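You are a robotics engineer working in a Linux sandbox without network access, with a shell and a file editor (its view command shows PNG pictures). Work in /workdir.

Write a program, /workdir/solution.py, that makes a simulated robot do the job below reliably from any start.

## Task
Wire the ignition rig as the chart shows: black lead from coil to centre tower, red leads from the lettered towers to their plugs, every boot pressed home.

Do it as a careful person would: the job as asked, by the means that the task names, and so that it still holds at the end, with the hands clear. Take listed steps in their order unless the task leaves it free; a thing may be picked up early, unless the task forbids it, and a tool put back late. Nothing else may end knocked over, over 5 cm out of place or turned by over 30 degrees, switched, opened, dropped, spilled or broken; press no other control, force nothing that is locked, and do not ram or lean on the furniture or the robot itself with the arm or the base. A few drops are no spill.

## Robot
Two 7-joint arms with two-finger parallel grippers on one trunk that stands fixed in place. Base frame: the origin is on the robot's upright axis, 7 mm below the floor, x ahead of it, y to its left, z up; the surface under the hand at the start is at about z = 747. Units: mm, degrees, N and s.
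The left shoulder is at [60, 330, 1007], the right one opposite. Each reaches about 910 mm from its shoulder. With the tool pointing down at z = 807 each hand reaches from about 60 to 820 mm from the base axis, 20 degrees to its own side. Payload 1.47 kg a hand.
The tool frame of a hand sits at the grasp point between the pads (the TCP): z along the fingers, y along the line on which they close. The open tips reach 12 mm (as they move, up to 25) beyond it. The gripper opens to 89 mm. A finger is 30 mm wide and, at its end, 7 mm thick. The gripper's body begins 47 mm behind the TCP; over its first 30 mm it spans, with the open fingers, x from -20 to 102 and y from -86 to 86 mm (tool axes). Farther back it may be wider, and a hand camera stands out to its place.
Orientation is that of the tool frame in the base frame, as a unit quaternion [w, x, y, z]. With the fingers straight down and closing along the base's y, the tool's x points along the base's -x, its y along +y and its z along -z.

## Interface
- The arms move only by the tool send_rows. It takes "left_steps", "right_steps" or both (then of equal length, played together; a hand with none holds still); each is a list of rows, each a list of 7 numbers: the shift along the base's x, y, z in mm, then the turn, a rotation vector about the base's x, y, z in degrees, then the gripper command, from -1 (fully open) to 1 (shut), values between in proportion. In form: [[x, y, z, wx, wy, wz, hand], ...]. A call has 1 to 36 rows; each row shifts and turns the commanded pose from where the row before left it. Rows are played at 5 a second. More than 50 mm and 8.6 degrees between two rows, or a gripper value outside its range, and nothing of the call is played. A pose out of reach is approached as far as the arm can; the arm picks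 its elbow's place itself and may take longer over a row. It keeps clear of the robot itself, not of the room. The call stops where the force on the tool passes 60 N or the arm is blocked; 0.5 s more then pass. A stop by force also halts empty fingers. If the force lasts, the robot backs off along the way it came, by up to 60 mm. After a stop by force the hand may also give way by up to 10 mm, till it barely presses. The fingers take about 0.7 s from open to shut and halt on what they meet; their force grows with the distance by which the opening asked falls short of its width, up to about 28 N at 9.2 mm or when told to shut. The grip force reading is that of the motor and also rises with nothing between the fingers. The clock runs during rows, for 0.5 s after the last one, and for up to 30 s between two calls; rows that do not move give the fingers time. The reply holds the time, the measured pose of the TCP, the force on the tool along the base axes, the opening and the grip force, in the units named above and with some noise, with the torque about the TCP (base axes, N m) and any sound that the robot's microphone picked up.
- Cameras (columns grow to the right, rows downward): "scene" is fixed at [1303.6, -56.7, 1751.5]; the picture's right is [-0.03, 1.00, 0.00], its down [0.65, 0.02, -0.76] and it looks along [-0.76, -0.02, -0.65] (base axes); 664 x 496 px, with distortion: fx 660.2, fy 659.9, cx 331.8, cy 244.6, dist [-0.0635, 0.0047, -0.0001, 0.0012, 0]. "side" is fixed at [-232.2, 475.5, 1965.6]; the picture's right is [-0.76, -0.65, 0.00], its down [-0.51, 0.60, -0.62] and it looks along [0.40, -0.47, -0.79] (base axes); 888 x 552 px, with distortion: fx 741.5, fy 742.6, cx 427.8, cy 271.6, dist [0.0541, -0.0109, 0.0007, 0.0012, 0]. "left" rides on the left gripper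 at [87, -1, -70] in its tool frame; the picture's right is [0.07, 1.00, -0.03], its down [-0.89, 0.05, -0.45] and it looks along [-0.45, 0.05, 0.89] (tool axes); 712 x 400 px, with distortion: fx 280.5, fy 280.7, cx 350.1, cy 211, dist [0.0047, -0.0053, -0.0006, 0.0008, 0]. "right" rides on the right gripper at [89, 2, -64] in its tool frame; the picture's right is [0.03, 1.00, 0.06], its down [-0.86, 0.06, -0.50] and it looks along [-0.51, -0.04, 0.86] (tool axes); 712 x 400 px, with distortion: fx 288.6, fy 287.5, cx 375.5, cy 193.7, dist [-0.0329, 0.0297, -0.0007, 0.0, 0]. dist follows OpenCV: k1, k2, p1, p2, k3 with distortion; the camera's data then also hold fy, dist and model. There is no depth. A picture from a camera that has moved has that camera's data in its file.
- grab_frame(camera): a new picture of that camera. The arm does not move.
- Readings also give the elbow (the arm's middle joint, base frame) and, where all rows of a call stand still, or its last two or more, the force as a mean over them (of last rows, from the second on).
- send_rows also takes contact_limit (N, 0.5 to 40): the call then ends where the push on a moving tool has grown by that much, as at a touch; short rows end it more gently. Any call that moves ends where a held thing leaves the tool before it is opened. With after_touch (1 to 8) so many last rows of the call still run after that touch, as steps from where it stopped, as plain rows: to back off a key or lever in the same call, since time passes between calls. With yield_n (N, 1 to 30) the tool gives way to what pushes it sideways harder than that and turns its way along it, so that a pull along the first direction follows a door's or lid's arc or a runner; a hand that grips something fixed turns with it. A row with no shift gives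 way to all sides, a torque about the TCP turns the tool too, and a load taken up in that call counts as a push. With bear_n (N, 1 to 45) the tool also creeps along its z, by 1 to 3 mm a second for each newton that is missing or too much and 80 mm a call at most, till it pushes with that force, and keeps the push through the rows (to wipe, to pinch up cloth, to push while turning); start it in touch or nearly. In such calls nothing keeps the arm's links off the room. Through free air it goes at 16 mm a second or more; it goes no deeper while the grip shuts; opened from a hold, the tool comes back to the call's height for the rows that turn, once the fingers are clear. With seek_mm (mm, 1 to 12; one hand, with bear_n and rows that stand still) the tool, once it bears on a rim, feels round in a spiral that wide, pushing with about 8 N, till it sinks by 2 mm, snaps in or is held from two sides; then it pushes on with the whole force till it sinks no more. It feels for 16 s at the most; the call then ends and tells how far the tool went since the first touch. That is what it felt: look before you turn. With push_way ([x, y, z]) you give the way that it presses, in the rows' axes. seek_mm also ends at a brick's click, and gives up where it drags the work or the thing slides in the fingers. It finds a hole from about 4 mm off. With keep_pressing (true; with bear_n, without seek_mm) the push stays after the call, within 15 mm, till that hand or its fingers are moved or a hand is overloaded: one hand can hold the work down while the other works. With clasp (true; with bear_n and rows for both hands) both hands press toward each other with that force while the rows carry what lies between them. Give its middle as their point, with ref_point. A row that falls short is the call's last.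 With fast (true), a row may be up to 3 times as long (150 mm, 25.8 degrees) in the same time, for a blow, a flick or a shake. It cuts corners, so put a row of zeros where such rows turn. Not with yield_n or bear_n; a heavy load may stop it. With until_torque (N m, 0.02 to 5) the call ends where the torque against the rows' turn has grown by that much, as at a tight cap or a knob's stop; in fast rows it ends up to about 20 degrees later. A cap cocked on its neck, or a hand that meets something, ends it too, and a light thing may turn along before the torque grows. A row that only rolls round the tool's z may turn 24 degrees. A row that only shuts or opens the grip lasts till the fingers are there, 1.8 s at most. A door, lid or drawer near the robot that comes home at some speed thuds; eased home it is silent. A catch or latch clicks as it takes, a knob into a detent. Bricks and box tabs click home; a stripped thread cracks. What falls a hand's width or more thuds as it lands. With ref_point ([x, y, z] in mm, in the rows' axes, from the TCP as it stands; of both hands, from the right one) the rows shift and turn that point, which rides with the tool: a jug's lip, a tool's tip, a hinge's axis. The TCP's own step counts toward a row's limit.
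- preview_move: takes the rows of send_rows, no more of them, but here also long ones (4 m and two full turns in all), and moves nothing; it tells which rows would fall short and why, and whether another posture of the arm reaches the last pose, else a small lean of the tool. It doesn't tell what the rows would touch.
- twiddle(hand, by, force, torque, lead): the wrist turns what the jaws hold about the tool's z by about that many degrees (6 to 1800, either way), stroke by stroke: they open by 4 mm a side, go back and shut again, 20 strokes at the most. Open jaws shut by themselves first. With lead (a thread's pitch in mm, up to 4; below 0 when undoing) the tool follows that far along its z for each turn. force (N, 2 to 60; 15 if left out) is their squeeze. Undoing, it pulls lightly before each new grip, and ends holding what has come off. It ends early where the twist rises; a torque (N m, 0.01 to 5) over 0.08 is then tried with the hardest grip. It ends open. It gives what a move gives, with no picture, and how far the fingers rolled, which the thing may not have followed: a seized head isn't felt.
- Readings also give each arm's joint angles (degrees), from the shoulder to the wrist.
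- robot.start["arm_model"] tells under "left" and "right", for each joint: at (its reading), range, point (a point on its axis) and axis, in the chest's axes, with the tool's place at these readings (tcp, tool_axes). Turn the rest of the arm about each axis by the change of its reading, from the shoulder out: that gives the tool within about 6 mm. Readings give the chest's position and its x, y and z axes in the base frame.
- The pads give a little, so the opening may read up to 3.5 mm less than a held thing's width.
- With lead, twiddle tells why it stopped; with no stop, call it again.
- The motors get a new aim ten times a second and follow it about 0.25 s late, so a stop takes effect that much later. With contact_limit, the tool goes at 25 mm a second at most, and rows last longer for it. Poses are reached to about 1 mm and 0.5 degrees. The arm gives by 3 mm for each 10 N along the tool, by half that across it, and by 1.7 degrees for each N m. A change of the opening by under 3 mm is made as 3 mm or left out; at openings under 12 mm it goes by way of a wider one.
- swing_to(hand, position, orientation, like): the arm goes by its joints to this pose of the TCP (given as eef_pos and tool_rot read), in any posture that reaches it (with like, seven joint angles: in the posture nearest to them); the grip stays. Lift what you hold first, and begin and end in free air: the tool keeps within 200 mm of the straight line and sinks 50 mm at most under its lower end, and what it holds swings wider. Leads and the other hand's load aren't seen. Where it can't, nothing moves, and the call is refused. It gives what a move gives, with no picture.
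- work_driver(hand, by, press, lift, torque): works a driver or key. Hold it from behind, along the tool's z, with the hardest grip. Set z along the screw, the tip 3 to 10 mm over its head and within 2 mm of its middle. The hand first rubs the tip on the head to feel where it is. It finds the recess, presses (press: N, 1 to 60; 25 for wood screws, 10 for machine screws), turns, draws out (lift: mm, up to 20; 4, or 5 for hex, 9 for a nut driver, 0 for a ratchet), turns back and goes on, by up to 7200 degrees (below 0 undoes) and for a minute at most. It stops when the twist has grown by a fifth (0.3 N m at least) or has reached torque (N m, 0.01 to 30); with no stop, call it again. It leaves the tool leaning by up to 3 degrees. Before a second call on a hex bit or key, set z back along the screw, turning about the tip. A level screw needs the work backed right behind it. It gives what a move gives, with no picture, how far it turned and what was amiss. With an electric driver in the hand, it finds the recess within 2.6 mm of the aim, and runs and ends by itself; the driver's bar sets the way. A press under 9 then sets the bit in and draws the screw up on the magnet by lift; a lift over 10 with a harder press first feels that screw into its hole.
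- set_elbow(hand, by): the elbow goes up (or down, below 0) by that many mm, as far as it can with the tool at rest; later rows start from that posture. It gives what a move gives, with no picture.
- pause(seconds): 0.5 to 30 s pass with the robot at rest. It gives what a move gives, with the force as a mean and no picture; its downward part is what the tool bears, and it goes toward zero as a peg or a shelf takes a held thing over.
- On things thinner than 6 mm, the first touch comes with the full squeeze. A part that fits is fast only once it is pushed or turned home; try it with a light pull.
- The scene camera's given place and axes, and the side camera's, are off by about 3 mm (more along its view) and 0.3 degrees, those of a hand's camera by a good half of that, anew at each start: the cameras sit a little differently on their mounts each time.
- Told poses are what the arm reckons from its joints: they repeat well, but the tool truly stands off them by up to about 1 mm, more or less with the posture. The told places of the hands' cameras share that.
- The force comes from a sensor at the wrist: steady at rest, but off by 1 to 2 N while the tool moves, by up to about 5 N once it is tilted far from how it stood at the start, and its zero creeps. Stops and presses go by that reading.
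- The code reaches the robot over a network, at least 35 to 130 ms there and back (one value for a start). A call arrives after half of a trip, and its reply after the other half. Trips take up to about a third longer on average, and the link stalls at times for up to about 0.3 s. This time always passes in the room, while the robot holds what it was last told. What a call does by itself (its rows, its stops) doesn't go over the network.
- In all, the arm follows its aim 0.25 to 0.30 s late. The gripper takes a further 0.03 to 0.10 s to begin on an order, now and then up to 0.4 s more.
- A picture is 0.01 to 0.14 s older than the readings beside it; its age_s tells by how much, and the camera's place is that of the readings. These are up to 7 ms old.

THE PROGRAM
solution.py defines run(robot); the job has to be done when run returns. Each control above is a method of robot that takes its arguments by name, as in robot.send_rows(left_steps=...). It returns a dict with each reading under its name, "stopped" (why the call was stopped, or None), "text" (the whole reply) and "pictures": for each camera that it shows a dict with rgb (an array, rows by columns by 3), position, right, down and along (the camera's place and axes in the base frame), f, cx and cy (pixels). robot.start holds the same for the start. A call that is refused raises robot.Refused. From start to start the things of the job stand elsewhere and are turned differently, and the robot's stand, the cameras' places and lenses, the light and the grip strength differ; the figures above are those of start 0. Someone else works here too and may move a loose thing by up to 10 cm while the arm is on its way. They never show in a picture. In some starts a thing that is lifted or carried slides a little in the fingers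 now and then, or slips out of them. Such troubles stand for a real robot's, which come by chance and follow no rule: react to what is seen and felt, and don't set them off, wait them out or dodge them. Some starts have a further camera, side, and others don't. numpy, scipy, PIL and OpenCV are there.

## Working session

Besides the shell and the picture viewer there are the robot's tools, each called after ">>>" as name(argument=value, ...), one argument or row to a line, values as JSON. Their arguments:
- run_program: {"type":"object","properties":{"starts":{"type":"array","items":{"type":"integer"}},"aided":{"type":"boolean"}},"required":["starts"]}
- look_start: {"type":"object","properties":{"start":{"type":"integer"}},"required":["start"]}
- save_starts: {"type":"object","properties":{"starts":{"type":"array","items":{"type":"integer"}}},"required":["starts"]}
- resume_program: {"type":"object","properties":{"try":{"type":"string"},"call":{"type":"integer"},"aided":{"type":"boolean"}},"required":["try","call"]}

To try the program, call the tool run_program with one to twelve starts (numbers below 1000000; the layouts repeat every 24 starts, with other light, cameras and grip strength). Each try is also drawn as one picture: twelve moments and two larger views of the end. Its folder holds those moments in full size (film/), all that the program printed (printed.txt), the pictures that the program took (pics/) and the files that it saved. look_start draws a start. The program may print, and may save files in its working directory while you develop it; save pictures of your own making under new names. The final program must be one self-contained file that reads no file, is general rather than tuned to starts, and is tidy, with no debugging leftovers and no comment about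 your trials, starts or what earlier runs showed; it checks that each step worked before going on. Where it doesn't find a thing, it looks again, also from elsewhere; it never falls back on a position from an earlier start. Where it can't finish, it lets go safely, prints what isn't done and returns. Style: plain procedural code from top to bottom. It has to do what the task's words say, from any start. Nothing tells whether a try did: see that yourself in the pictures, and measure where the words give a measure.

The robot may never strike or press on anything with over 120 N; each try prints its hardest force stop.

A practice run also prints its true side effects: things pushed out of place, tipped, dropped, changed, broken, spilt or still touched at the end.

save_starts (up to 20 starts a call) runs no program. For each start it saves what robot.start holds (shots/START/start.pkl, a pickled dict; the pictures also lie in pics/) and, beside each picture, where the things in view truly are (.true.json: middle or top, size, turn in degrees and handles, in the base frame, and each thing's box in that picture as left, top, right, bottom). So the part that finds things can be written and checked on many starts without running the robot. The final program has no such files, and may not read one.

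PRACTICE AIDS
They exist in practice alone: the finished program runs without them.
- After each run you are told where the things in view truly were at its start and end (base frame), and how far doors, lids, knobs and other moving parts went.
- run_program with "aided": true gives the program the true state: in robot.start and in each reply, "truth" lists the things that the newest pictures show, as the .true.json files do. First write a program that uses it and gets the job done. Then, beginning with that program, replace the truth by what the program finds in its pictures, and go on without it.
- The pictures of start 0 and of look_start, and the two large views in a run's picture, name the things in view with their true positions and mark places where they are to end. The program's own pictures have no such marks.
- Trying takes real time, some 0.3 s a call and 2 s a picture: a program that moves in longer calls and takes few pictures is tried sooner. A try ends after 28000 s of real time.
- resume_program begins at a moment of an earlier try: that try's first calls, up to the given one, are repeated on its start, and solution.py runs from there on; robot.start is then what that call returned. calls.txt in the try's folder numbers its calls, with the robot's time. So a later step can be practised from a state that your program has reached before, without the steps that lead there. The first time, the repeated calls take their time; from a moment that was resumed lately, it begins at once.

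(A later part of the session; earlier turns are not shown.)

```bash
cd /workdir/dev && ls -la . parts && cat build.sh && cat parts/10_head.py parts/20_geom.py parts/30_arm.py
```

```text
.:
total 88
drwxr-xr-x 3 agent agent 4096 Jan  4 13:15 .
drwxr-xr-x 9 agent agent 4096 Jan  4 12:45 ..
-rw-r--r-- 1 agent agent 3585 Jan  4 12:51 aided.py
-rw-r--r-- 1 agent agent 4704 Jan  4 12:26 base.py
-rwxr-xr-x 1 agent agent  324 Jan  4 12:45 build.sh
-rw-r--r-- 1 agent agent 1209 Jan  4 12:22 cam.py
-rw-r--r-- 1 agent agent 2131 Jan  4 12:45 debug.py
-rw-r--r-- 1 agent agent  350 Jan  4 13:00 ed.py
-rw-r--r-- 1 agent agent  857 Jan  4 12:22 mont.py
-rw-r--r-- 1 agent agent 1039 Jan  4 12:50 off.py
drwxr-xr-x 2 agent agent 4096 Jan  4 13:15 parts
-rwxr-xr-x 1 agent agent  325 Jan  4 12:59 pr.sh
-rw-r--r-- 1 agent agent  265 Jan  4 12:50 show.py
-rw-r--r-- 1 agent agent 1906 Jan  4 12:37 t1.py
-rw-r--r-- 1 agent agent  520 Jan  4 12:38 t2.py
-rw-r--r-- 1 agent agent 1320 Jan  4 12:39 t3.py
-rw-r--r-- 1 agent agent 1310 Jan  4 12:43 t4.py
-rw-r--r-- 1 agent agent  474 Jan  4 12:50 t5.py
-rw-r--r-- 1 agent agent  674 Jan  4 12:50 t6.py
-rw-r--r-- 1 agent agent 1128 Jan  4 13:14 t7.py
-rw-r--r-- 1 agent agent 1911 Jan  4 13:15 t8.py

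parts:
total 68
drwxr-xr-x 2 agent agent  4096 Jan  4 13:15 .
drwxr-xr-x 3 agent agent  4096 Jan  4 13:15 ..
-rw-r--r-- 1 agent agent  1707 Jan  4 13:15 10_head.py
-rw-r--r-- 1 agent agent  2288 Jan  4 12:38 20_geom.py
-rw-r--r-- 1 agent agent 10220 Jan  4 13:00 30_arm.py
-rw-r--r-- 1 agent agent  2848 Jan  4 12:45 35_look.py
-rw-r--r-- 1 agent agent  5025 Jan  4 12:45 40_rig.py
-rw-r--r-- 1 agent agent  9634 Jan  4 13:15 50_leads.py
-rw-r--r-- 1 agent agent  4152 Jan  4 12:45 60_plan.py
-rw-r--r-- 1 agent agent  3104 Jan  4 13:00 70_hands.py
-rw-r--r-- 1 agent agent  1610 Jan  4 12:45 80_run.py
#!/bin/bash
cd /workdir/dev
case $1 in
 aided) cat parts/*.py aided.py debug.py > ../solution.py;;
 debug) cat parts/*.py debug.py > ../solution.py;;
 final) cat parts/*.py | grep -v '#DEBUG' > ../solution.py;;
esac
python3 -m pyflakes ../solution.py 2>/dev/null || python3 -m py_compile ../solution.py
wc -l ../solution.py
"""Wire the ignition rig: black lead first, then the red leads' plug ends, then their tower ends.

Lengths are in mm, angles in degrees, forces in N. The rig's frame has its origin on the table under the
centre tower, u pointing away from the robot, v to the left and z up.
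"""
import itertools

import cv2
import numpy as np
from scipy.optimize import least_squares, linear_sum_assignment
from scipy.spatial import cKDTree
from scipy.spatial.transform import Rotation

HANDS = ("left", "right")
SIDE = {"left": 1, "right": -1}
OTHER = {"left": "right", "right": "left"}
AHEAD, LEFTWARD, UP = np.eye(3)

# The rig's own dimensions: each terminal's tip, and the marks by which the rig is located.
PLUG_V = [-125.0 - 55.0 * k for k in range(4)]
TERMINALS = {"coil": (0, 125, 127), "centre": (0, 0, 135),
             "A": (-25, 25, 124), "B": (25, 25, 124), "C": (25, -25, 124), "D": (-25, -25, 124),
             **{str(k + 1): (-25, v, 52) for k, v in enumerate(PLUG_V)}}
CAP_LABELS = {"A": (-10.7, 31.8), "B": (10.7, 31.8), "C": (10.7, -31.8), "D": (-10.7, -31.8)}
MARKS = ([((u, v, 101.7), (10, 9)) for u, v in CAP_LABELS.values()]
         + [((32, v, 90), (17, 13)) for v in PLUG_V]
         + [((-16, v, 52), (14, 13)) for v in PLUG_V])

# A boot's radius along its length, both in boot lengths; it runs on into the cable.
BOOT_PROFILE = np.array([(0.06, 0.2, 0.35, 0.5, 0.63, 0.76, 0.85, 0.95, 1.08, 1.22),
                         (0.19, 0.19, 0.19, 0.19, 0.19, 0.163, 0.132, 0.105, 0.078, 0.078)])
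RED_CABLE = 472
CONTRAST = {"red": 1.6, "black": 3.0}

STRAIGHT_ELBOW = 23
SEAT_DEPTH = 14
TAKE_OPENING = 33
APPROACH = {"coil": -60, "centre": 50, "A": -45, "B": -35, "C": 45, "D": -25}

state = {}


# ---------------------------------------------------------------- geometry

def norm(v):
    return np.linalg.norm(v, axis=-1)


def unit(v):
    v = np.asarray(v, float)
    return v / np.maximum(norm(v)[..., None], 1e-9)


def across(v, axis):
    """The direction of v with its part along the axis taken out."""
    return unit(v - axis * np.sum(v * axis, -1, keepdims=True))


def turn(vector):
    return Rotation.from_rotvec(vector, degrees=True).as_matrix()


def turn_vector(matrix):
    return Rotation.from_matrix(matrix).as_rotvec(degrees=True)


def angle(a, b):
    return np.degrees(np.arccos(np.clip(np.sum(unit(a) * unit(b), -1), -1, 1)))


def grid(*ranges):
    return np.stack(np.meshgrid(*ranges, indexing="ij"), -1)


def from_rig(points, rig=None):
    rig = state["rig"] if rig is None else rig
    return np.asarray(points, float) @ turn(rig[3] * UP).T + rig[:3]


def to_rig(points):
    return (points - state["rig"][:3]) @ turn(state["rig"][3] * UP)


def rig_direction(azimuth):
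    return turn((state["rig"][3] + azimuth) * UP)[:, 0]


# ---------------------------------------------------------------- cameras

def lens(view, rays):
    """Pixels of rays given in the camera's axes; far outside the picture for rays it can't see."""
    depth = np.maximum(rays[..., 2], 1e-6)
    x, y = rays[..., 0] / depth, rays[..., 1] / depth
    k1, k2, p1, p2, k3 = view["dist"]
    r = np.minimum(x * x + y * y, 4.5)
    gain = 1 + r * (k1 + r * (k2 + r * k3))
    pixels = np.stack([view["f"] * (x * gain + 2 * p1 * x * y + p2 * (r + 2 * x * x)) + view["cx"],
                       view["fy"] * (y * gain + p1 * (r + 2 * y * y) + 2 * p2 * x * y) + view["cy"]], -1)
    unseen = (r >= 4.5) | (1 + r * (3 * k1 + r * (5 * k2 + r * 7 * k3)) < 0.2)
    return np.where(unseen[..., None], -1e4, pixels)


def project(view, points):
    return lens(view, (points - view["position"]) @ view["axes"].T)


def resample(image, pixels, outside=0):
    return cv2.remap(image, pixels.astype(np.float32), None, cv2.INTER_LINEAR, borderValue=outside)


def remounted(view, error):
    """The view with its camera moved and turned on the bracket."""
    position, axes = view["told"]
    return {**view, "position": position + error[:3] @ axes, "axes": turn(error[3:]).T @ axes}


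# ---------------------------------------------------------------- the arms' reach and room

def forward(hand, joints):
    """Tool positions, tool axes, joint places and joint axes for rows of joint angles."""
    model = state["model"][hand]
    axes, shift, places, directions = np.eye(3)[None], state["chest"] + 0 * joints[:, :3], [], []
    for point, axis, change in zip(np.array(model["point"]), unit(model["axis"]), (joints - model["at"]).T):
        places.append(axes @ point + shift)
        axes = axes @ turn(change[:, None] * axis)
        shift = places[-1] - axes @ point
        directions.append(axes @ axis)
    return (axes @ model["tcp"] + shift, axes @ np.transpose(model["tool_axes"]),
            np.stack(places, 1), np.stack(directions, 1))


def inverse(hand, positions, axes, seeds, rough=False):
    """Joint angles for these poses and their strain, infinite out of reach. Rough ones stay near the seeds."""
    low, high = np.transpose(state["model"][hand]["range"])
    low[3] = STRAIGHT_ELBOW
    weights, anchor = ([0.1, 0.1, 0.3, 0.3, 0.3, 0.3], 0.05) if rough else ([0.2, 0.2, 0.2, 1, 1, 1], 0)
    joints, swivel = np.atleast_2d(seeds), 0.0005 * np.eye(7)[2]
    for _ in range(45):
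        position, tool, places, directions = forward(hand, joints)
        error = np.c_[positions - position, turn_vector(axes @ tool.transpose(0, 2, 1))] * weights
        effect = np.dstack([np.radians(np.cross(directions, position[:, None] - places)), directions]) * weights
        excess = joints - np.clip(joints, low + 22, high - 22)
        pull = (effect @ error[..., None])[..., 0] - swivel * joints - 0.005 * excess - anchor * (joints - seeds)
        stiffness = (0.002 + anchor + swivel + 0.005 * (excess != 0))[:, None] * np.eye(7)
        step = np.linalg.solve(effect @ effect.transpose(0, 2, 1) + stiffness, pull[..., None])[..., 0]
        joints = np.clip(joints + step / np.maximum(1, abs(step).max(1, keepdims=True) / 20), low + 8, high - 8)
    strain = (joints[:, 2] / 60) ** 2 + (joints[:, 4] / 120) ** 4 + (joints[:, 5] < 10) + np.sum((excess / 10) ** 2, 1)
    return joints, np.where(norm(error) < 0.5, strain, np.inf)


def postures(hand, positions, axes):
    """Every way found to reach the poses: the pose's index, the joint angles and the strain."""
    wrists = ((0, 80, 0), (-40, 70, 130), (40, 70, -130), (80, 50, 70), (-80, 50, -70), (0, -30, 150), (0, -30, -150))
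    index = np.repeat(np.arange(len(positions)), len(wrists))
    seeds = np.tile([(20.0 * SIDE[hand], 10, 0, 100, *wrist) for wrist in wrists], (len(positions), 1))
    joints, strain = inverse(hand, positions[index], axes[index], seeds)
    good = np.flatnonzero(np.isfinite(strain))
    good = good[np.unique(np.c_[index, np.round(joints / 20)][good], axis=0, return_index=True)[1]]
    return index[good], joints[good], strain[good]


def hand_boxes(hand, opening):
    """The hand as boxes (lower and upper corner) in the tool frame, to be mirrored in y."""
    half = opening / 2
    end = np.sqrt(55 ** 2 - (half - 9) ** 2) - 30
    eye, camera_axes = state["camera"][hand]
    x, _, z = eye - 18 * camera_axes[2]
    return np.array([[(-15, half, end - 39), (15, half + 7, end)],
                     [(-9, half + 7, end - 42), (9, half + 14, end - 10)],
                     [(-14, half + 3, -50), (14, half + 19, end - 38)],
                     [(-11, 0 if opening < 30 else half, end - 80), (11, half + 36, end - 50)],
                     [(-9, half + 36, end - 90), (9, half + 53, end - 61)],
                     [(-24, 0, -90), (24, 50, -47)],
                     [(-56, 0, -125), (90, 16, -88)],
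                     [(x - 21, 0, z - 21), (x + 21, 21, z + 21)],
                     [(-38, 0, -200), (38, 48, -90)],
                     [(-50, 0, -295), (50, 50, -200)]], np.float32)


def box_corners(boxes):
    return np.where(np.array(list(itertools.product((0, 1), repeat=3)), bool), boxes[:, 1:], boxes[:, :1])


def clearance(hand, opening, positions, axes, balls):
    """For each pose, the least gap between the hand and the balls (x, y, z, radius)."""
    boxes, gaps = hand_boxes(hand, opening), []
    for position, tool in zip(positions, axes):
        local = ((balls[:, :3] - position) @ tool).astype(np.float32)
        local[:, 1] = abs(local[:, 1])
        near = np.all(abs(local - (30, 0, -135)) < np.add((130, 130, 200), balls[:, 3:]), 1)
        beyond = np.maximum(boxes[:, :1] - local[near], local[near] - boxes[:, 1:])
        gaps.append(np.min(norm(np.maximum(beyond, 0)) - balls[near, 3], initial=40))
    return np.array(gaps)


def table_clearance(hand, opening, positions, axes):
    corners = box_corners(hand_boxes(hand, opening)).reshape(-1, 3)
    return positions[:, 2] + np.min(axes[:, 2] @ np.r_[corners, corners * (1, -1, 1)].T, 1) - state["rig"][2]


def rod(start, end, radius):
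    """Balls that fill a rod."""
    points = np.linspace(start, end, int(norm(np.subtract(end, start)) / radius * 1.5) + 2)
    return np.c_[points, np.full(len(points), radius)]


def arm_balls(hand):
    places = forward(hand, reading(hand, "joint angles")[None])[2][0]
    position, axes = tool_pose(hand)
    eye, camera_axes = state["camera"][hand]
    links = [(places[0] - 270 * UP, places[0], 70), (places[0], places[2], 70), (places[2], places[3], 70),
             (places[3], places[4], 70), (places[4], position - 247 * axes[:, 2], 60)]
    parts = [((0, 0, -247), (0, 0, -85), 52), ((0, -50, -50), (0, 50, -50), 25), ((0, 0, -40), (0, 0, 5), 24),
             ((40, 0, -130), eye - 18 * camera_axes[2], 27)]
    return np.vstack([rod(*link) for link in links]
                     + [rod(position + axes @ start, position + axes @ end, radius) for start, end, radius in parts])


def rig_balls():
    """The rig, and the room behind it that the chart may take."""
    parts = [rod((0, 125, 20), (0, 125, 82), 29), rod((31, -108, 73), (31, -306, 73), 20)]
    parts += [rod((u, 185, 3), (u, -350, 3), 3) for u in (-62, -50)]
    for rim in turn(np.arange(0, 360, 15)[:, None] * UP)[:, 0]:
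        parts.append(rod(rim * 40 + 10 * UP, rim * 36 + 92 * UP, 11))
    for name, tip in TERMINALS.items():
        inward = AHEAD if name.isdigit() else -UP
        parts += [rod(tip + 3 * inward, tip + 15 * inward, 4), rod(tip + 20 * inward, tip + 35 * inward, 8)]
    parts += [rod((125 + z / 4, 0, z), (125 + z / 4, -480, z), 40) for z in range(20, 280, 40)]
    balls = np.vstack(parts)
    return np.c_[from_rig(balls[:, :3]), balls[:, 3]]


# ---------------------------------------------------------------- moving

def call(control, **arguments):
    reply = getattr(state["robot"], control)(**arguments)
    log(control, arguments, reply)  #DEBUG
    state["reading"] = reply
    state["heard"] += str(reply.get("heard", ""))
    return reply["stopped"]


def reading(hand, name):
    return np.array(state["reading"][f"{hand}_{name}"], float)


def tool_pose(hand):
    return reading(hand, "eef_pos"), Rotation.from_quat(np.roll(reading(hand, "tool_rot"), -1)).as_matrix()


def slide(hand, shift=(0, 0, 0), rotation=(0, 0, 0), pace=25.0, rest=0, **options):
    """A straight move at up to pace mm a row, then rows of rest; gives why it was stopped, if it was."""
    count = int(np.clip(np.ceil(max(norm(shift) / pace, norm(rotation) / 7)), 1, 36 - rest))
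    grip = [state["grip"][hand]]
    rows = [(np.r_[shift, rotation] / count).tolist() + grip] * count + [[0] * 6 + grip] * rest
    return call("send_rows", **{f"{hand}_steps": rows}, **options)


def slide_to(hand, position, axes, **options):
    here, tool = tool_pose(hand)
    return slide(hand, position - here, turn_vector(axes @ tool.T), **options)


def set_opening(hand, width):
    state["grip"][hand] = float(np.interp(width, (0, 21.5, 44.7, 88.7), (1, 0.5, 0, -1)))
    slide(hand)


def swing(hand, position, axes, joints):
    try:
        stopped = call("swing_to", hand=hand, position=position.tolist(), like=joints.tolist(),
                       orientation=np.roll(Rotation.from_matrix(axes).as_quat(), 1).tolist())
    except state["robot"].Refused:
        print("REFUSED", hand, reading(hand, "eef_pos"), position, reading(hand, "joint angles"), joints, reading(OTHER[hand], "eef_pos"))  #DEBUG
        print({k: v for k, v in state["robot"].preview_move(**{hand + "_steps": [[*(position - tool_pose(hand)[0]), *turn_vector(axes @ tool_pose(hand)[1].T), 0]]}).items() if k == "text"})  #DEBUG
        stopped = slide_to(hand, position, axes)
        print("   rows:", stopped, tool_pose(hand)[0] - position, turn_vector(axes @ tool_pose(hand)[1].T), reading(hand, "joint angles"))  #DEBUG
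        if norm(tool_pose(hand)[0] - position) > 30:
            stopped = "it found no way"
    if stopped:
        raise RuntimeError(f"the {hand} arm was stopped: {stopped}")


def travel(hand, position, axes, like, height=0):
    """Go to a pose in short swings: up to this height over the table, across, and down."""
    joints = inverse(hand, position, axes, like)[0][0]
    ends = np.array([reading(hand, "joint angles"), joints])
    places, tools = forward(hand, ends)[:2]
    raised = np.maximum(places, (-np.inf, -np.inf, state["rig"][2] + height))
    tops = inverse(hand, raised, tools, ends, rough=True)[0]
    hops = int(max(norm(raised[1] - raised[0]) / 220, abs(tops[1] - tops[0]).max() / 60)) + 1
    way = np.linspace(*tops, hops + 1)
    way = inverse(hand, np.linspace(*raised, hops + 1), forward(hand, way)[1], way, rough=True)[0]
    climbs = raised[:, 2] - places[:, 2] > 20
    for stop in way[1 - climbs[0]:hops + climbs[1]]:
        place, tool = forward(hand, stop[None])[:2]
        swing(hand, place[0], tool[0], stop)
    swing(hand, position, axes, joints)


def free_height():
    """The height at which an empty hand clears the rig and the leads that arch over it."""
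    return 310 if state["wired"].keys() - set("1234") else 200


def park(hand):
    position = np.array([330.0, SIDE[hand] * 490, 1070])
    if norm(position - reading(hand, "eef_pos")) > 20:
        axes = turn(SIDE[hand] * 30 * UP) @ turn(-12 * LEFTWARD) @ np.diag([1, -1, -1])
        travel(hand, position, axes, np.array([0.0, 0, 0, 110, 0, 80, 0]), free_height())
```

```bash
cd /workdir/dev && cat parts/35_look.py parts/40_rig.py parts/50_leads.py
```

```text
# ---------------------------------------------------------------- looking

def fill_hull(mask, view, points, margin=0):
    local = (points - view["position"]) @ view["axes"].T
    local[:, 2] = np.maximum(local[:, 2], norm(local[:, :2]) / 1.9)
    pixels = lens(view, local)
    pixels = pixels[pixels[:, 0] > -1e3]
    if len(pixels) > 2:
        hull = cv2.convexHull(np.round(pixels).astype(np.int32))
        cv2.fillConvexPoly(mask, hull, 1)
        cv2.polylines(mask, [hull], True, 1, 2 * margin + 1)


def hidden_by_robot(view):
    """Where a hand camera's picture shows its own fingers or the other arm."""
    hand, mask = view["hand"], np.zeros(view["rgb"].shape[:2], np.uint8)
    position, axes = tool_pose(hand)
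    for corners in box_corners(hand_boxes(hand, reading(hand, "grip_width"))[:6]):
        for mirror in (1, -1):
            fill_hull(mask, view, position + (corners * (1, mirror, 1)) @ axes.T, 9)
    globe = unit(grid(*[[-1, -0.4, 0.4, 1]] * 3).reshape(-1, 3))
    for ball in arm_balls(OTHER[hand]):
        if angle(ball[:3] - view["position"], view["axes"][2]) < 70:
            fill_hull(mask, view, ball[:3] + ball[3] * globe)
    return mask


def grab(hand):
    reply = state["robot"].grab_frame(camera=hand)
    picture = reply["pictures"][hand]
    view = {key: picture[key] for key in ("rgb", "f", "cx", "cy")}
    view.update(hand=hand, fy=picture.get("fy", picture["f"]), dist=picture.get("dist", np.zeros(5)),
                told=(picture["position"], np.array([picture[key] for key in ("right", "down", "along")])))
    view = remounted(view, state["mount"][hand])
    view["hidden"] = hidden_by_robot(view)
    log_view(view, reply)  #DEBUG
    return view


def look(hand, eye, target, yaw=0):
    """Pictures (one, or none if the place is out of reach) of the target from about this place."""
    seat, camera_axes = state["camera"][hand]
    shoulder = state["chest"] + state["model"][hand]["point"][0]
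    pulls, turns = grid(np.arange(0, 200, 35), np.arange(-45, 46, 15)).reshape(-1, 2).T
    eyes = eye + pulls[:, None] * across(shoulder - eye, UP)
    along = unit(target - eyes)
    down = across(-turn((yaw + turns)[:, None] * UP)[..., 0], along)
    axes = np.stack([np.cross(down, along), down, along], -1) @ camera_axes
    positions = eyes - axes @ seat
    index, joints, strain = postures(hand, positions, axes)
    costs = strain + (pulls / 25 + (turns / 20) ** 2)[index] + norm(joints - reading(hand, "joint angles")) / 100
    costs += 1000 * (clearance(hand, 89, positions, axes, obstacles(hand))[index] < 25)
    if costs.min(initial=1000) >= 1000:
        return []
    best = costs.argmin()
    travel(hand, positions[index[best]], axes[index[best]], joints[best], free_height())
    if reading(hand, "grip_width") < 80:
        set_opening(hand, 89)
    return [grab(hand)]


# ---------------------------------------------------------------- finding the rig

def mark_template(index, pitch):
    """A mark's brightness seen from above: a letter's label, a plug's label with its dot, or a plug."""
    (u0, v0, _), (half_u, half_v) = MARKS[index]
    fine = 4
    cells = [round(half / pitch) for half in (half_u, half_v)]
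    u, v = np.moveaxis(grid(*[(np.arange((2 * n + 1) * fine) + 0.5) / fine - n - 0.5 for n in cells]) * pitch, -1, 0)
    if index < 4:
        shade = 1.0 * ((abs(u) < 7.3) & (abs(v) < 6.2)) - 0.35 * ((abs(u) < 4.5) & (abs(v) < 4))
    elif index < 8:
        u = u + u0
        shade = (0.3 * ((abs(u - 25) < 9.5) & (abs(v) < 9)) - 0.3 * ((abs(u - 25) < 6.5) & (abs(v) < 4.5))
                 - 0.6 * (np.hypot(u - 42, v) < 5.5))
    else:
        u = u + u0
        shade = np.maximum(1.0 * ((u > -19) & (abs(v) < np.where(u > -10, 7.7, 4.5))), 0.4 * ((u > -25) & (abs(v) < 3)))
    shade = cv2.GaussianBlur(shade.astype(np.float32), (0, 0), 0.7 * fine / pitch)
    return cv2.resize(shade, None, fx=1 / fine, fy=1 / fine, interpolation=cv2.INTER_AREA)


def paleness(view):
    return view["rgb"][..., 1:].mean(-1, dtype=np.float32)


def search_rig(views):
    """The rig's rough place (x, y, table height, yaw) and how well its marks match there."""
    pitch, table = 1.5, state["rig"][2]
    plane = grid(np.arange(-300, 300, pitch), np.arange(-560, 330, pitch), [0.0])[:, :, 0]
    templates = [mark_template(i, pitch) for i in (0, 4, 8)]
    images = [paleness(view) for view in views]
    best = (-1, None)
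    for yaw in range(-36, 37, 3):
        frame = np.array([600, 30, table, yaw], float)
        total = 0
        for kind, template in enumerate(templates):
            marks = [place for place, _ in MARKS[4 * kind:4 * kind + 4]]
            points = from_rig(plane + marks[0][2] * UP, frame)
            rows, columns = np.array(template.shape) // 2
            matches = [cv2.matchTemplate(resample(image, project(view, points)), template, cv2.TM_CCOEFF_NORMED)
                       for view, image in zip(views, images)]
            match = np.mean([cv2.dilate(np.maximum(m, 0) ** 2, np.ones((7, 7))) for m in matches], 0)
            match = np.pad(cv2.GaussianBlur(match, (0, 0), 2), ((rows, rows), (columns, columns)))
            for u, v, _ in marks:
                total = total + np.roll(match, (-round(u / pitch), -round(v / pitch)), (0, 1)) / len(MARKS)
        if total.max() > best[0]:
            best = (total.max(), np.r_[from_rig(plane.reshape(-1, 3)[total.argmax()], frame), yaw])
    return best[1], best[0]


def sight_marks(view, rig, reach):
    """Indices and pixels of the marks that a view shows within reach of where they are expected."""
    pitch, image, indices, pixels = 0.5, paleness(view), [], []
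    for index, (place, halves) in enumerate(MARKS):
        centre, axes = from_rig(place, rig), turn(rig[3] * UP).T[:2]
        sight = unit(view["position"] - centre)
        if index >= 8:
            axes[1] = unit(np.cross(sight, axes[0]))
        points = centre + grid(*[np.arange(-half - reach, half + reach + 0.1, pitch) for half in halves]) @ axes
        window = project(view, points)
        inner = round(reach / pitch)
        hidden = resample(view["hidden"], window, 1)[inner:-inner, inner:-inner]
        if hidden.any() or sight @ np.cross(*axes) < (0.85 if index >= 8 else 0.55):
            continue
        match = cv2.matchTemplate(resample(image, window), mark_template(index, pitch), cv2.TM_CCOEFF_NORMED)
        match = cv2.resize(match, None, fx=5, fy=5, interpolation=cv2.INTER_LANCZOS4)
        shift = (np.array(np.unravel_index(match.argmax(), match.shape)) - 2) / 5 * pitch - reach
        if match.max() > 0.6 and abs(shift).max() < reach - 0.5:
            indices.append(index)
            pixels.append(project(view, centre + shift @ axes))
    return indices, np.reshape(pixels, (-1, 2))


def fit_rig(views, rig):
    """Refine the rig's place together with both cameras' seats; gives the number of marks that agree."""
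    places = np.array([place for place, _ in MARKS], float)
    spread = np.tile([1.7, 1.7, 2.5, 0.2, 0.2, 0.2], 2)
    values = np.r_[rig, state["mount"]["left"], state["mount"]["right"]]

    def seated(values):
        mounts = dict(zip(HANDS, values[4:].reshape(2, 6)))
        return [remounted(view, mounts[view["hand"]]) for view in views]

    def misses(values):
        return np.concatenate([project(view, from_rig(places[indices], values[:4])) - pixels
                               for view, (indices, pixels) in zip(seated(values), sightings)])

    for reach in (10, 5, 3):
        sightings = [sight_marks(view, values[:4], reach) for view in seated(values)]
        values = least_squares(lambda x: np.r_[misses(x).ravel(), x[4:] / spread], values, loss="soft_l1").x
    state["debug"] = (sightings, misses(values), seated(values))  #DEBUG
    return values[:4], dict(zip(HANDS, values[4:].reshape(2, 6))), int(np.sum(norm(misses(values)) < 2))


# ---------------------------------------------------------------- finding boots and cables

def hidden_by_rig(view):
    mask, rim = view["hidden"].copy(), turn(np.arange(0, 360, 20)[:, None] * UP)[:, 0]
    drums = [np.vstack([rim * radius + (0, v, z) for radius, z in levels])
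             for v, levels in ((0, ((44, 10), (52, 55), (52, 95), (40, 122))), (125, ((30, 10), (30, 104))))]
    for body in drums + [grid((12, 50), (-95, -320), (6, 90)).reshape(-1, 3)]:
        fill_hull(mask, view, from_rig(body), 1)
    return mask


def shaded(view):
    """The view with, for each colour of lead, an image of how lead-like and whether visible its pixels are."""
    rgb = cv2.GaussianBlur(view["rgb"].astype(np.float32), (0, 0), 0.7)
    seen = 1 - hidden_by_rig(view).astype(np.float32)
    red, green, blue = np.moveaxis(rgb, -1, 0)
    cues = np.dstack([(red - 1.5 * green + 0.5 * blue) / (red + green + 10),
                      (blue - red) / (red + blue + 10), -np.log(red + 6), seen])
    table = np.r_[grid(range(-330, -80, 10), range(-450, 220, 10), [0]).reshape(-1, 3),
                  grid(range(-330, 150, 10), range(220, 500, 10), [0]).reshape(-1, 3)]
    samples = resample(cues, project(view, from_rig(table))[None])[0]
    samples = samples[samples[:, 3] == 1]
    redness, greyness, darkness, _ = np.moveaxis(cues - np.median(samples if len(samples) > 30 else cues[::9, ::9].reshape(-1, 4), 0), -1, 0)
    return {**view, "red": np.dstack([np.clip((redness - 0.07) / 0.33, 0, 1), seen]),
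            "black": np.dstack([np.clip(greyness / 0.5, 0, 0.4) + np.clip(darkness / 2.2, 0, 0.9), seen])}


def boot_scores(views, colour, boots, lengths, margin):
    """How well the outlines of these boots (mouth, axis) match the pictures, at most 1."""
    along, radius = np.tile(BOOT_PROFILE, 2)
    count = len(along) // 2
    face = np.linspace(-0.7, 0.7, 5)
    outward = np.r_[np.ones(count), -np.ones(count), 0 * face][:, None]
    lateral = np.r_[radius * outward[:-5, 0], face * radius[0]][:, None]
    bulge = np.r_[0 * along, np.sqrt(1 - face ** 2) * radius[0]][:, None]
    along = np.r_[along, 0 * face][:, None]
    weights = np.r_[np.full(2 * count, 0.36 / count), np.full(5, 0.28 / 5)]
    mouths, axes, lengths = boots[:, :1], boots[:, 1:], np.reshape(lengths, (-1, 1, 1))
    total, share = 0, 0
    for view in views:
        sight = view["position"] - (mouths - 15 * axes)
        reach = np.maximum(margin, 0.7 * norm(sight)[..., None] / view["f"])
        sight = unit(sight)
        side, onward = unit(np.cross(axes, sight)), across(axes, sight)
        outline = mouths + lengths * (lateral * side - along * axes + bulge * abs(np.sum(axes * sight, -1, keepdims=True)) * onward)
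        normal = reach * (outward * side + (outward == 0) * onward)
        inner, outer = (resample(view[colour], project(view, outline + sign * normal)) for sign in (-1, 1))
        edges = np.tanh(CONTRAST[colour] * (inner - outer)[..., 0]) - np.maximum(0.4 - inner[..., 0], 0) * 2
        visible = weights * inner[..., 1] * outer[..., 1]
        total, share = total + np.sum(edges * visible, -1), share + visible.sum(-1)
    return total / np.maximum(share + 0.1, min(len(views), 2))


def refine_boots(views, colour, boots, rounds, sizing=0.0):
    """Fit each boot by a shrinking random search; gives the boots, their lengths and their scores."""
    random, trials = np.random.default_rng(0), 60
    lengths = np.full(len(boots), state["boot length"])
    for spread in np.geomspace(2.5, 0.4, rounds):
        noise = random.normal(size=(len(boots), trials, 7)) * spread
        axes = unit(boots[:, None, 1] + noise[..., 3:6] * (0.04, 0.04, 0.08))
        mouths = boots[:, None, 0] + 20 * (axes - boots[:, None, 1]) + noise[..., :3] * (0.7, 0.7, 1.5)
        tried, sizes = np.stack([mouths, axes], 2), np.clip(lengths[:, None] + sizing * noise[..., 6], 41, 53)
        scores = boot_scores(views, colour, tried.reshape(-1, 2, 3), sizes, max(spread, 0.8)).reshape(-1, trials)
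        best = np.arange(len(boots))[:, None], np.argsort(-scores)[:, :8]
        boots, lengths = tried[best].mean(1), sizes[best].mean(1)
        boots[:, 1] = unit(boots[:, 1])
    return boots, lengths, boot_scores(views, colour, boots, lengths, 2.0)


def distinct(boots, scores, apart, most):
    """Indices of the best boots, leaving out those that nearly repeat a better one."""
    marks = np.concatenate([boots[:, 0] - 10 * boots[:, 1], boots[:, 0] - 22 * boots[:, 1]], 1) / np.sqrt(2)
    kept, rest = [], np.argsort(-scores)
    while len(rest) and len(kept) < most:
        kept.append(rest[0])
        rest = rest[norm(marks[rest] - marks[rest[0]]) > apart]
    return kept


def boot_template(yaw, pitch):
    place = grid(*[np.arange(-40, 41, pitch)] * 2) @ turn(yaw * UP)[:2, :2]
    along = (20 - place[..., 0]) / state["boot length"]
    outside = np.maximum(abs(place[..., 1]) - state["boot length"] * np.interp(along, *BOOT_PROFILE), place[..., 0] - 20)
    inner, outer = (np.exp(-((outside - offset) / 2.5) ** 2) * (along < 1.2) for offset in (-2.5, 3))
    return (inner / inner.sum() - outer / outer.sum()).astype(np.float32)


def boot_guesses(view, colour, low, high, most):
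    """Boots that one picture suggests between these corners of the rig's frame."""
    pitch, yaws, guesses = 2.0, np.arange(0, 360, 15), []
    templates = [boot_template(yaw, pitch) for yaw in yaws]
    for height in np.arange(low[2] + 15, high[2], 50):
        points = from_rig(grid(np.arange(low[0], high[0], pitch), np.arange(low[1], high[1], pitch), [height])[:, :, 0])
        image = resample(view[colour], project(view, points)).prod(-1)
        matches = np.array([cv2.filter2D(image, -1, template) for template in templates])
        match = matches.max(0)
        peaks = np.flatnonzero((match == cv2.dilate(match, np.ones((7, 7)))) & (match > 0.1))
        for peak in peaks[np.argsort(-match.flat[peaks])[:most]]:
            point, fits = points.reshape(-1, 3)[peak], matches.reshape(len(yaws), -1)[:, peak]
            ray = (view["position"] - point) / (view["position"] - point)[2]
            flat = rig_direction(yaws[fits.argmax()])
            axes = unit([sign * flat + slope * UP for sign in (1, -1) for slope in (0, -0.5, -1.3)])
            guesses += [np.stack([point + rise * ray + 20 * axes, axes], 1) for rise in range(-21, 25, 7)]
    return guesses


def find_boots(views, colour, low, high, most=20):
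    """The boots seen between these corners of the rig's frame, best first, and their scores."""
    guesses = sum((boot_guesses(view, colour, low, high, most) for view in views), [])
    if not guesses:
        return np.zeros((0, 2, 3)), np.zeros(0)
    boots = np.concatenate(guesses)
    scores = np.concatenate([boot_scores(views, colour, part, state["boot length"], 2.5) for part in np.array_split(boots, 10)])
    boots, _, scores = refine_boots(views, colour, boots[distinct(boots, scores, 8, 2 * most)], 10)
    kept = distinct(boots, scores, 13, most)
    return boots[kept], scores[kept]


def redness_at(views, points):
    """How well the views agree that a red lead passes through these points, from 0 to 1."""
    samples = np.array([resample(view["red"], project(view, points)) for view in views])
    miss = (1 - samples[..., 0]) ** 2 * samples[..., 1]
    return 1 - np.sqrt((miss.sum(0) + 0.03) / (samples[..., 1].sum(0) + 0.15))


def trace_cable(views, boot, ends):
    """Follow the red cable from a boot: for each of the ends, the cost of the best way to it, and that way."""
    step, count = 10.0, round(RED_CABLE / 10) + 4
    rings = [(0, 0)] + [(bend * np.cos(a), bend * np.sin(a)) for bend, n in ((0.1, 6), (0.23, 8), (0.42, 8))
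                        for a in np.arange(n) * 2 * np.pi / n]
    bends = np.array(rings)
    tails = ends[:, 0] - state["boot length"] * ends[:, 1]
    ways, headings, costs = (boot[0] - state["boot length"] * boot[1])[None, None], -boot[1:], np.zeros(1)
    best_costs, best_ways = np.full(len(ends), 99.0), [ways[0]] * len(ends)
    for done in range(1, count + 1):
        side = unit(np.cross(headings, UP + 1e-3))
        headings = unit(headings[:, None] + bends @ np.stack([side, np.cross(headings, side)], 1))
        points = ways[:, -1:] + step * headings
        costs = (costs[:, None] + 1 - redness_at(views, points) + 4 * norm(bends) ** 2).ravel()
        order = np.argsort(costs)[:6000]
        points, headings = points.reshape(-1, 3), headings.reshape(-1, 3)
        cells = np.floor(np.c_[points[order] / 4, headings[order] / 0.25]) @ (1e10, 1e7, 1e4, 1e2, 1e1, 1)
        order = order[np.sort(np.unique(cells, return_index=True)[1])]
        regions = np.unique(np.floor(points[order] / 16) @ (1e4, 1e2, 1), return_inverse=True)[1]
        grouped = np.argsort(regions, kind="stable")
        rank = np.arange(len(order)) - np.searchsorted(regions[grouped], regions[grouped])
        order = order[np.sort(grouped[rank < 10])][:500]
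        ways = np.concatenate([ways[order // len(bends)], points[order, None]], 1)
        headings, costs = headings[order], costs[order]
        if done >= count - 8:
            gaps = tails[:, None] - ways[:, -1]
            ahead = np.sum(gaps * headings, -1)
            totals = (costs + (norm(gaps - ahead[..., None] * headings) / 5) ** 2 + (ahead / 12) ** 2
                      + 4 * norm(ends[:, 1:] - headings) ** 2 + ((done * step + ahead - RED_CABLE) / 10) ** 2)
            for end in np.flatnonzero(totals.min(1) < best_costs):
                best_costs[end], best_ways[end] = totals[end].min(), ways[totals[end].argmin()]
    return best_costs, best_ways
```

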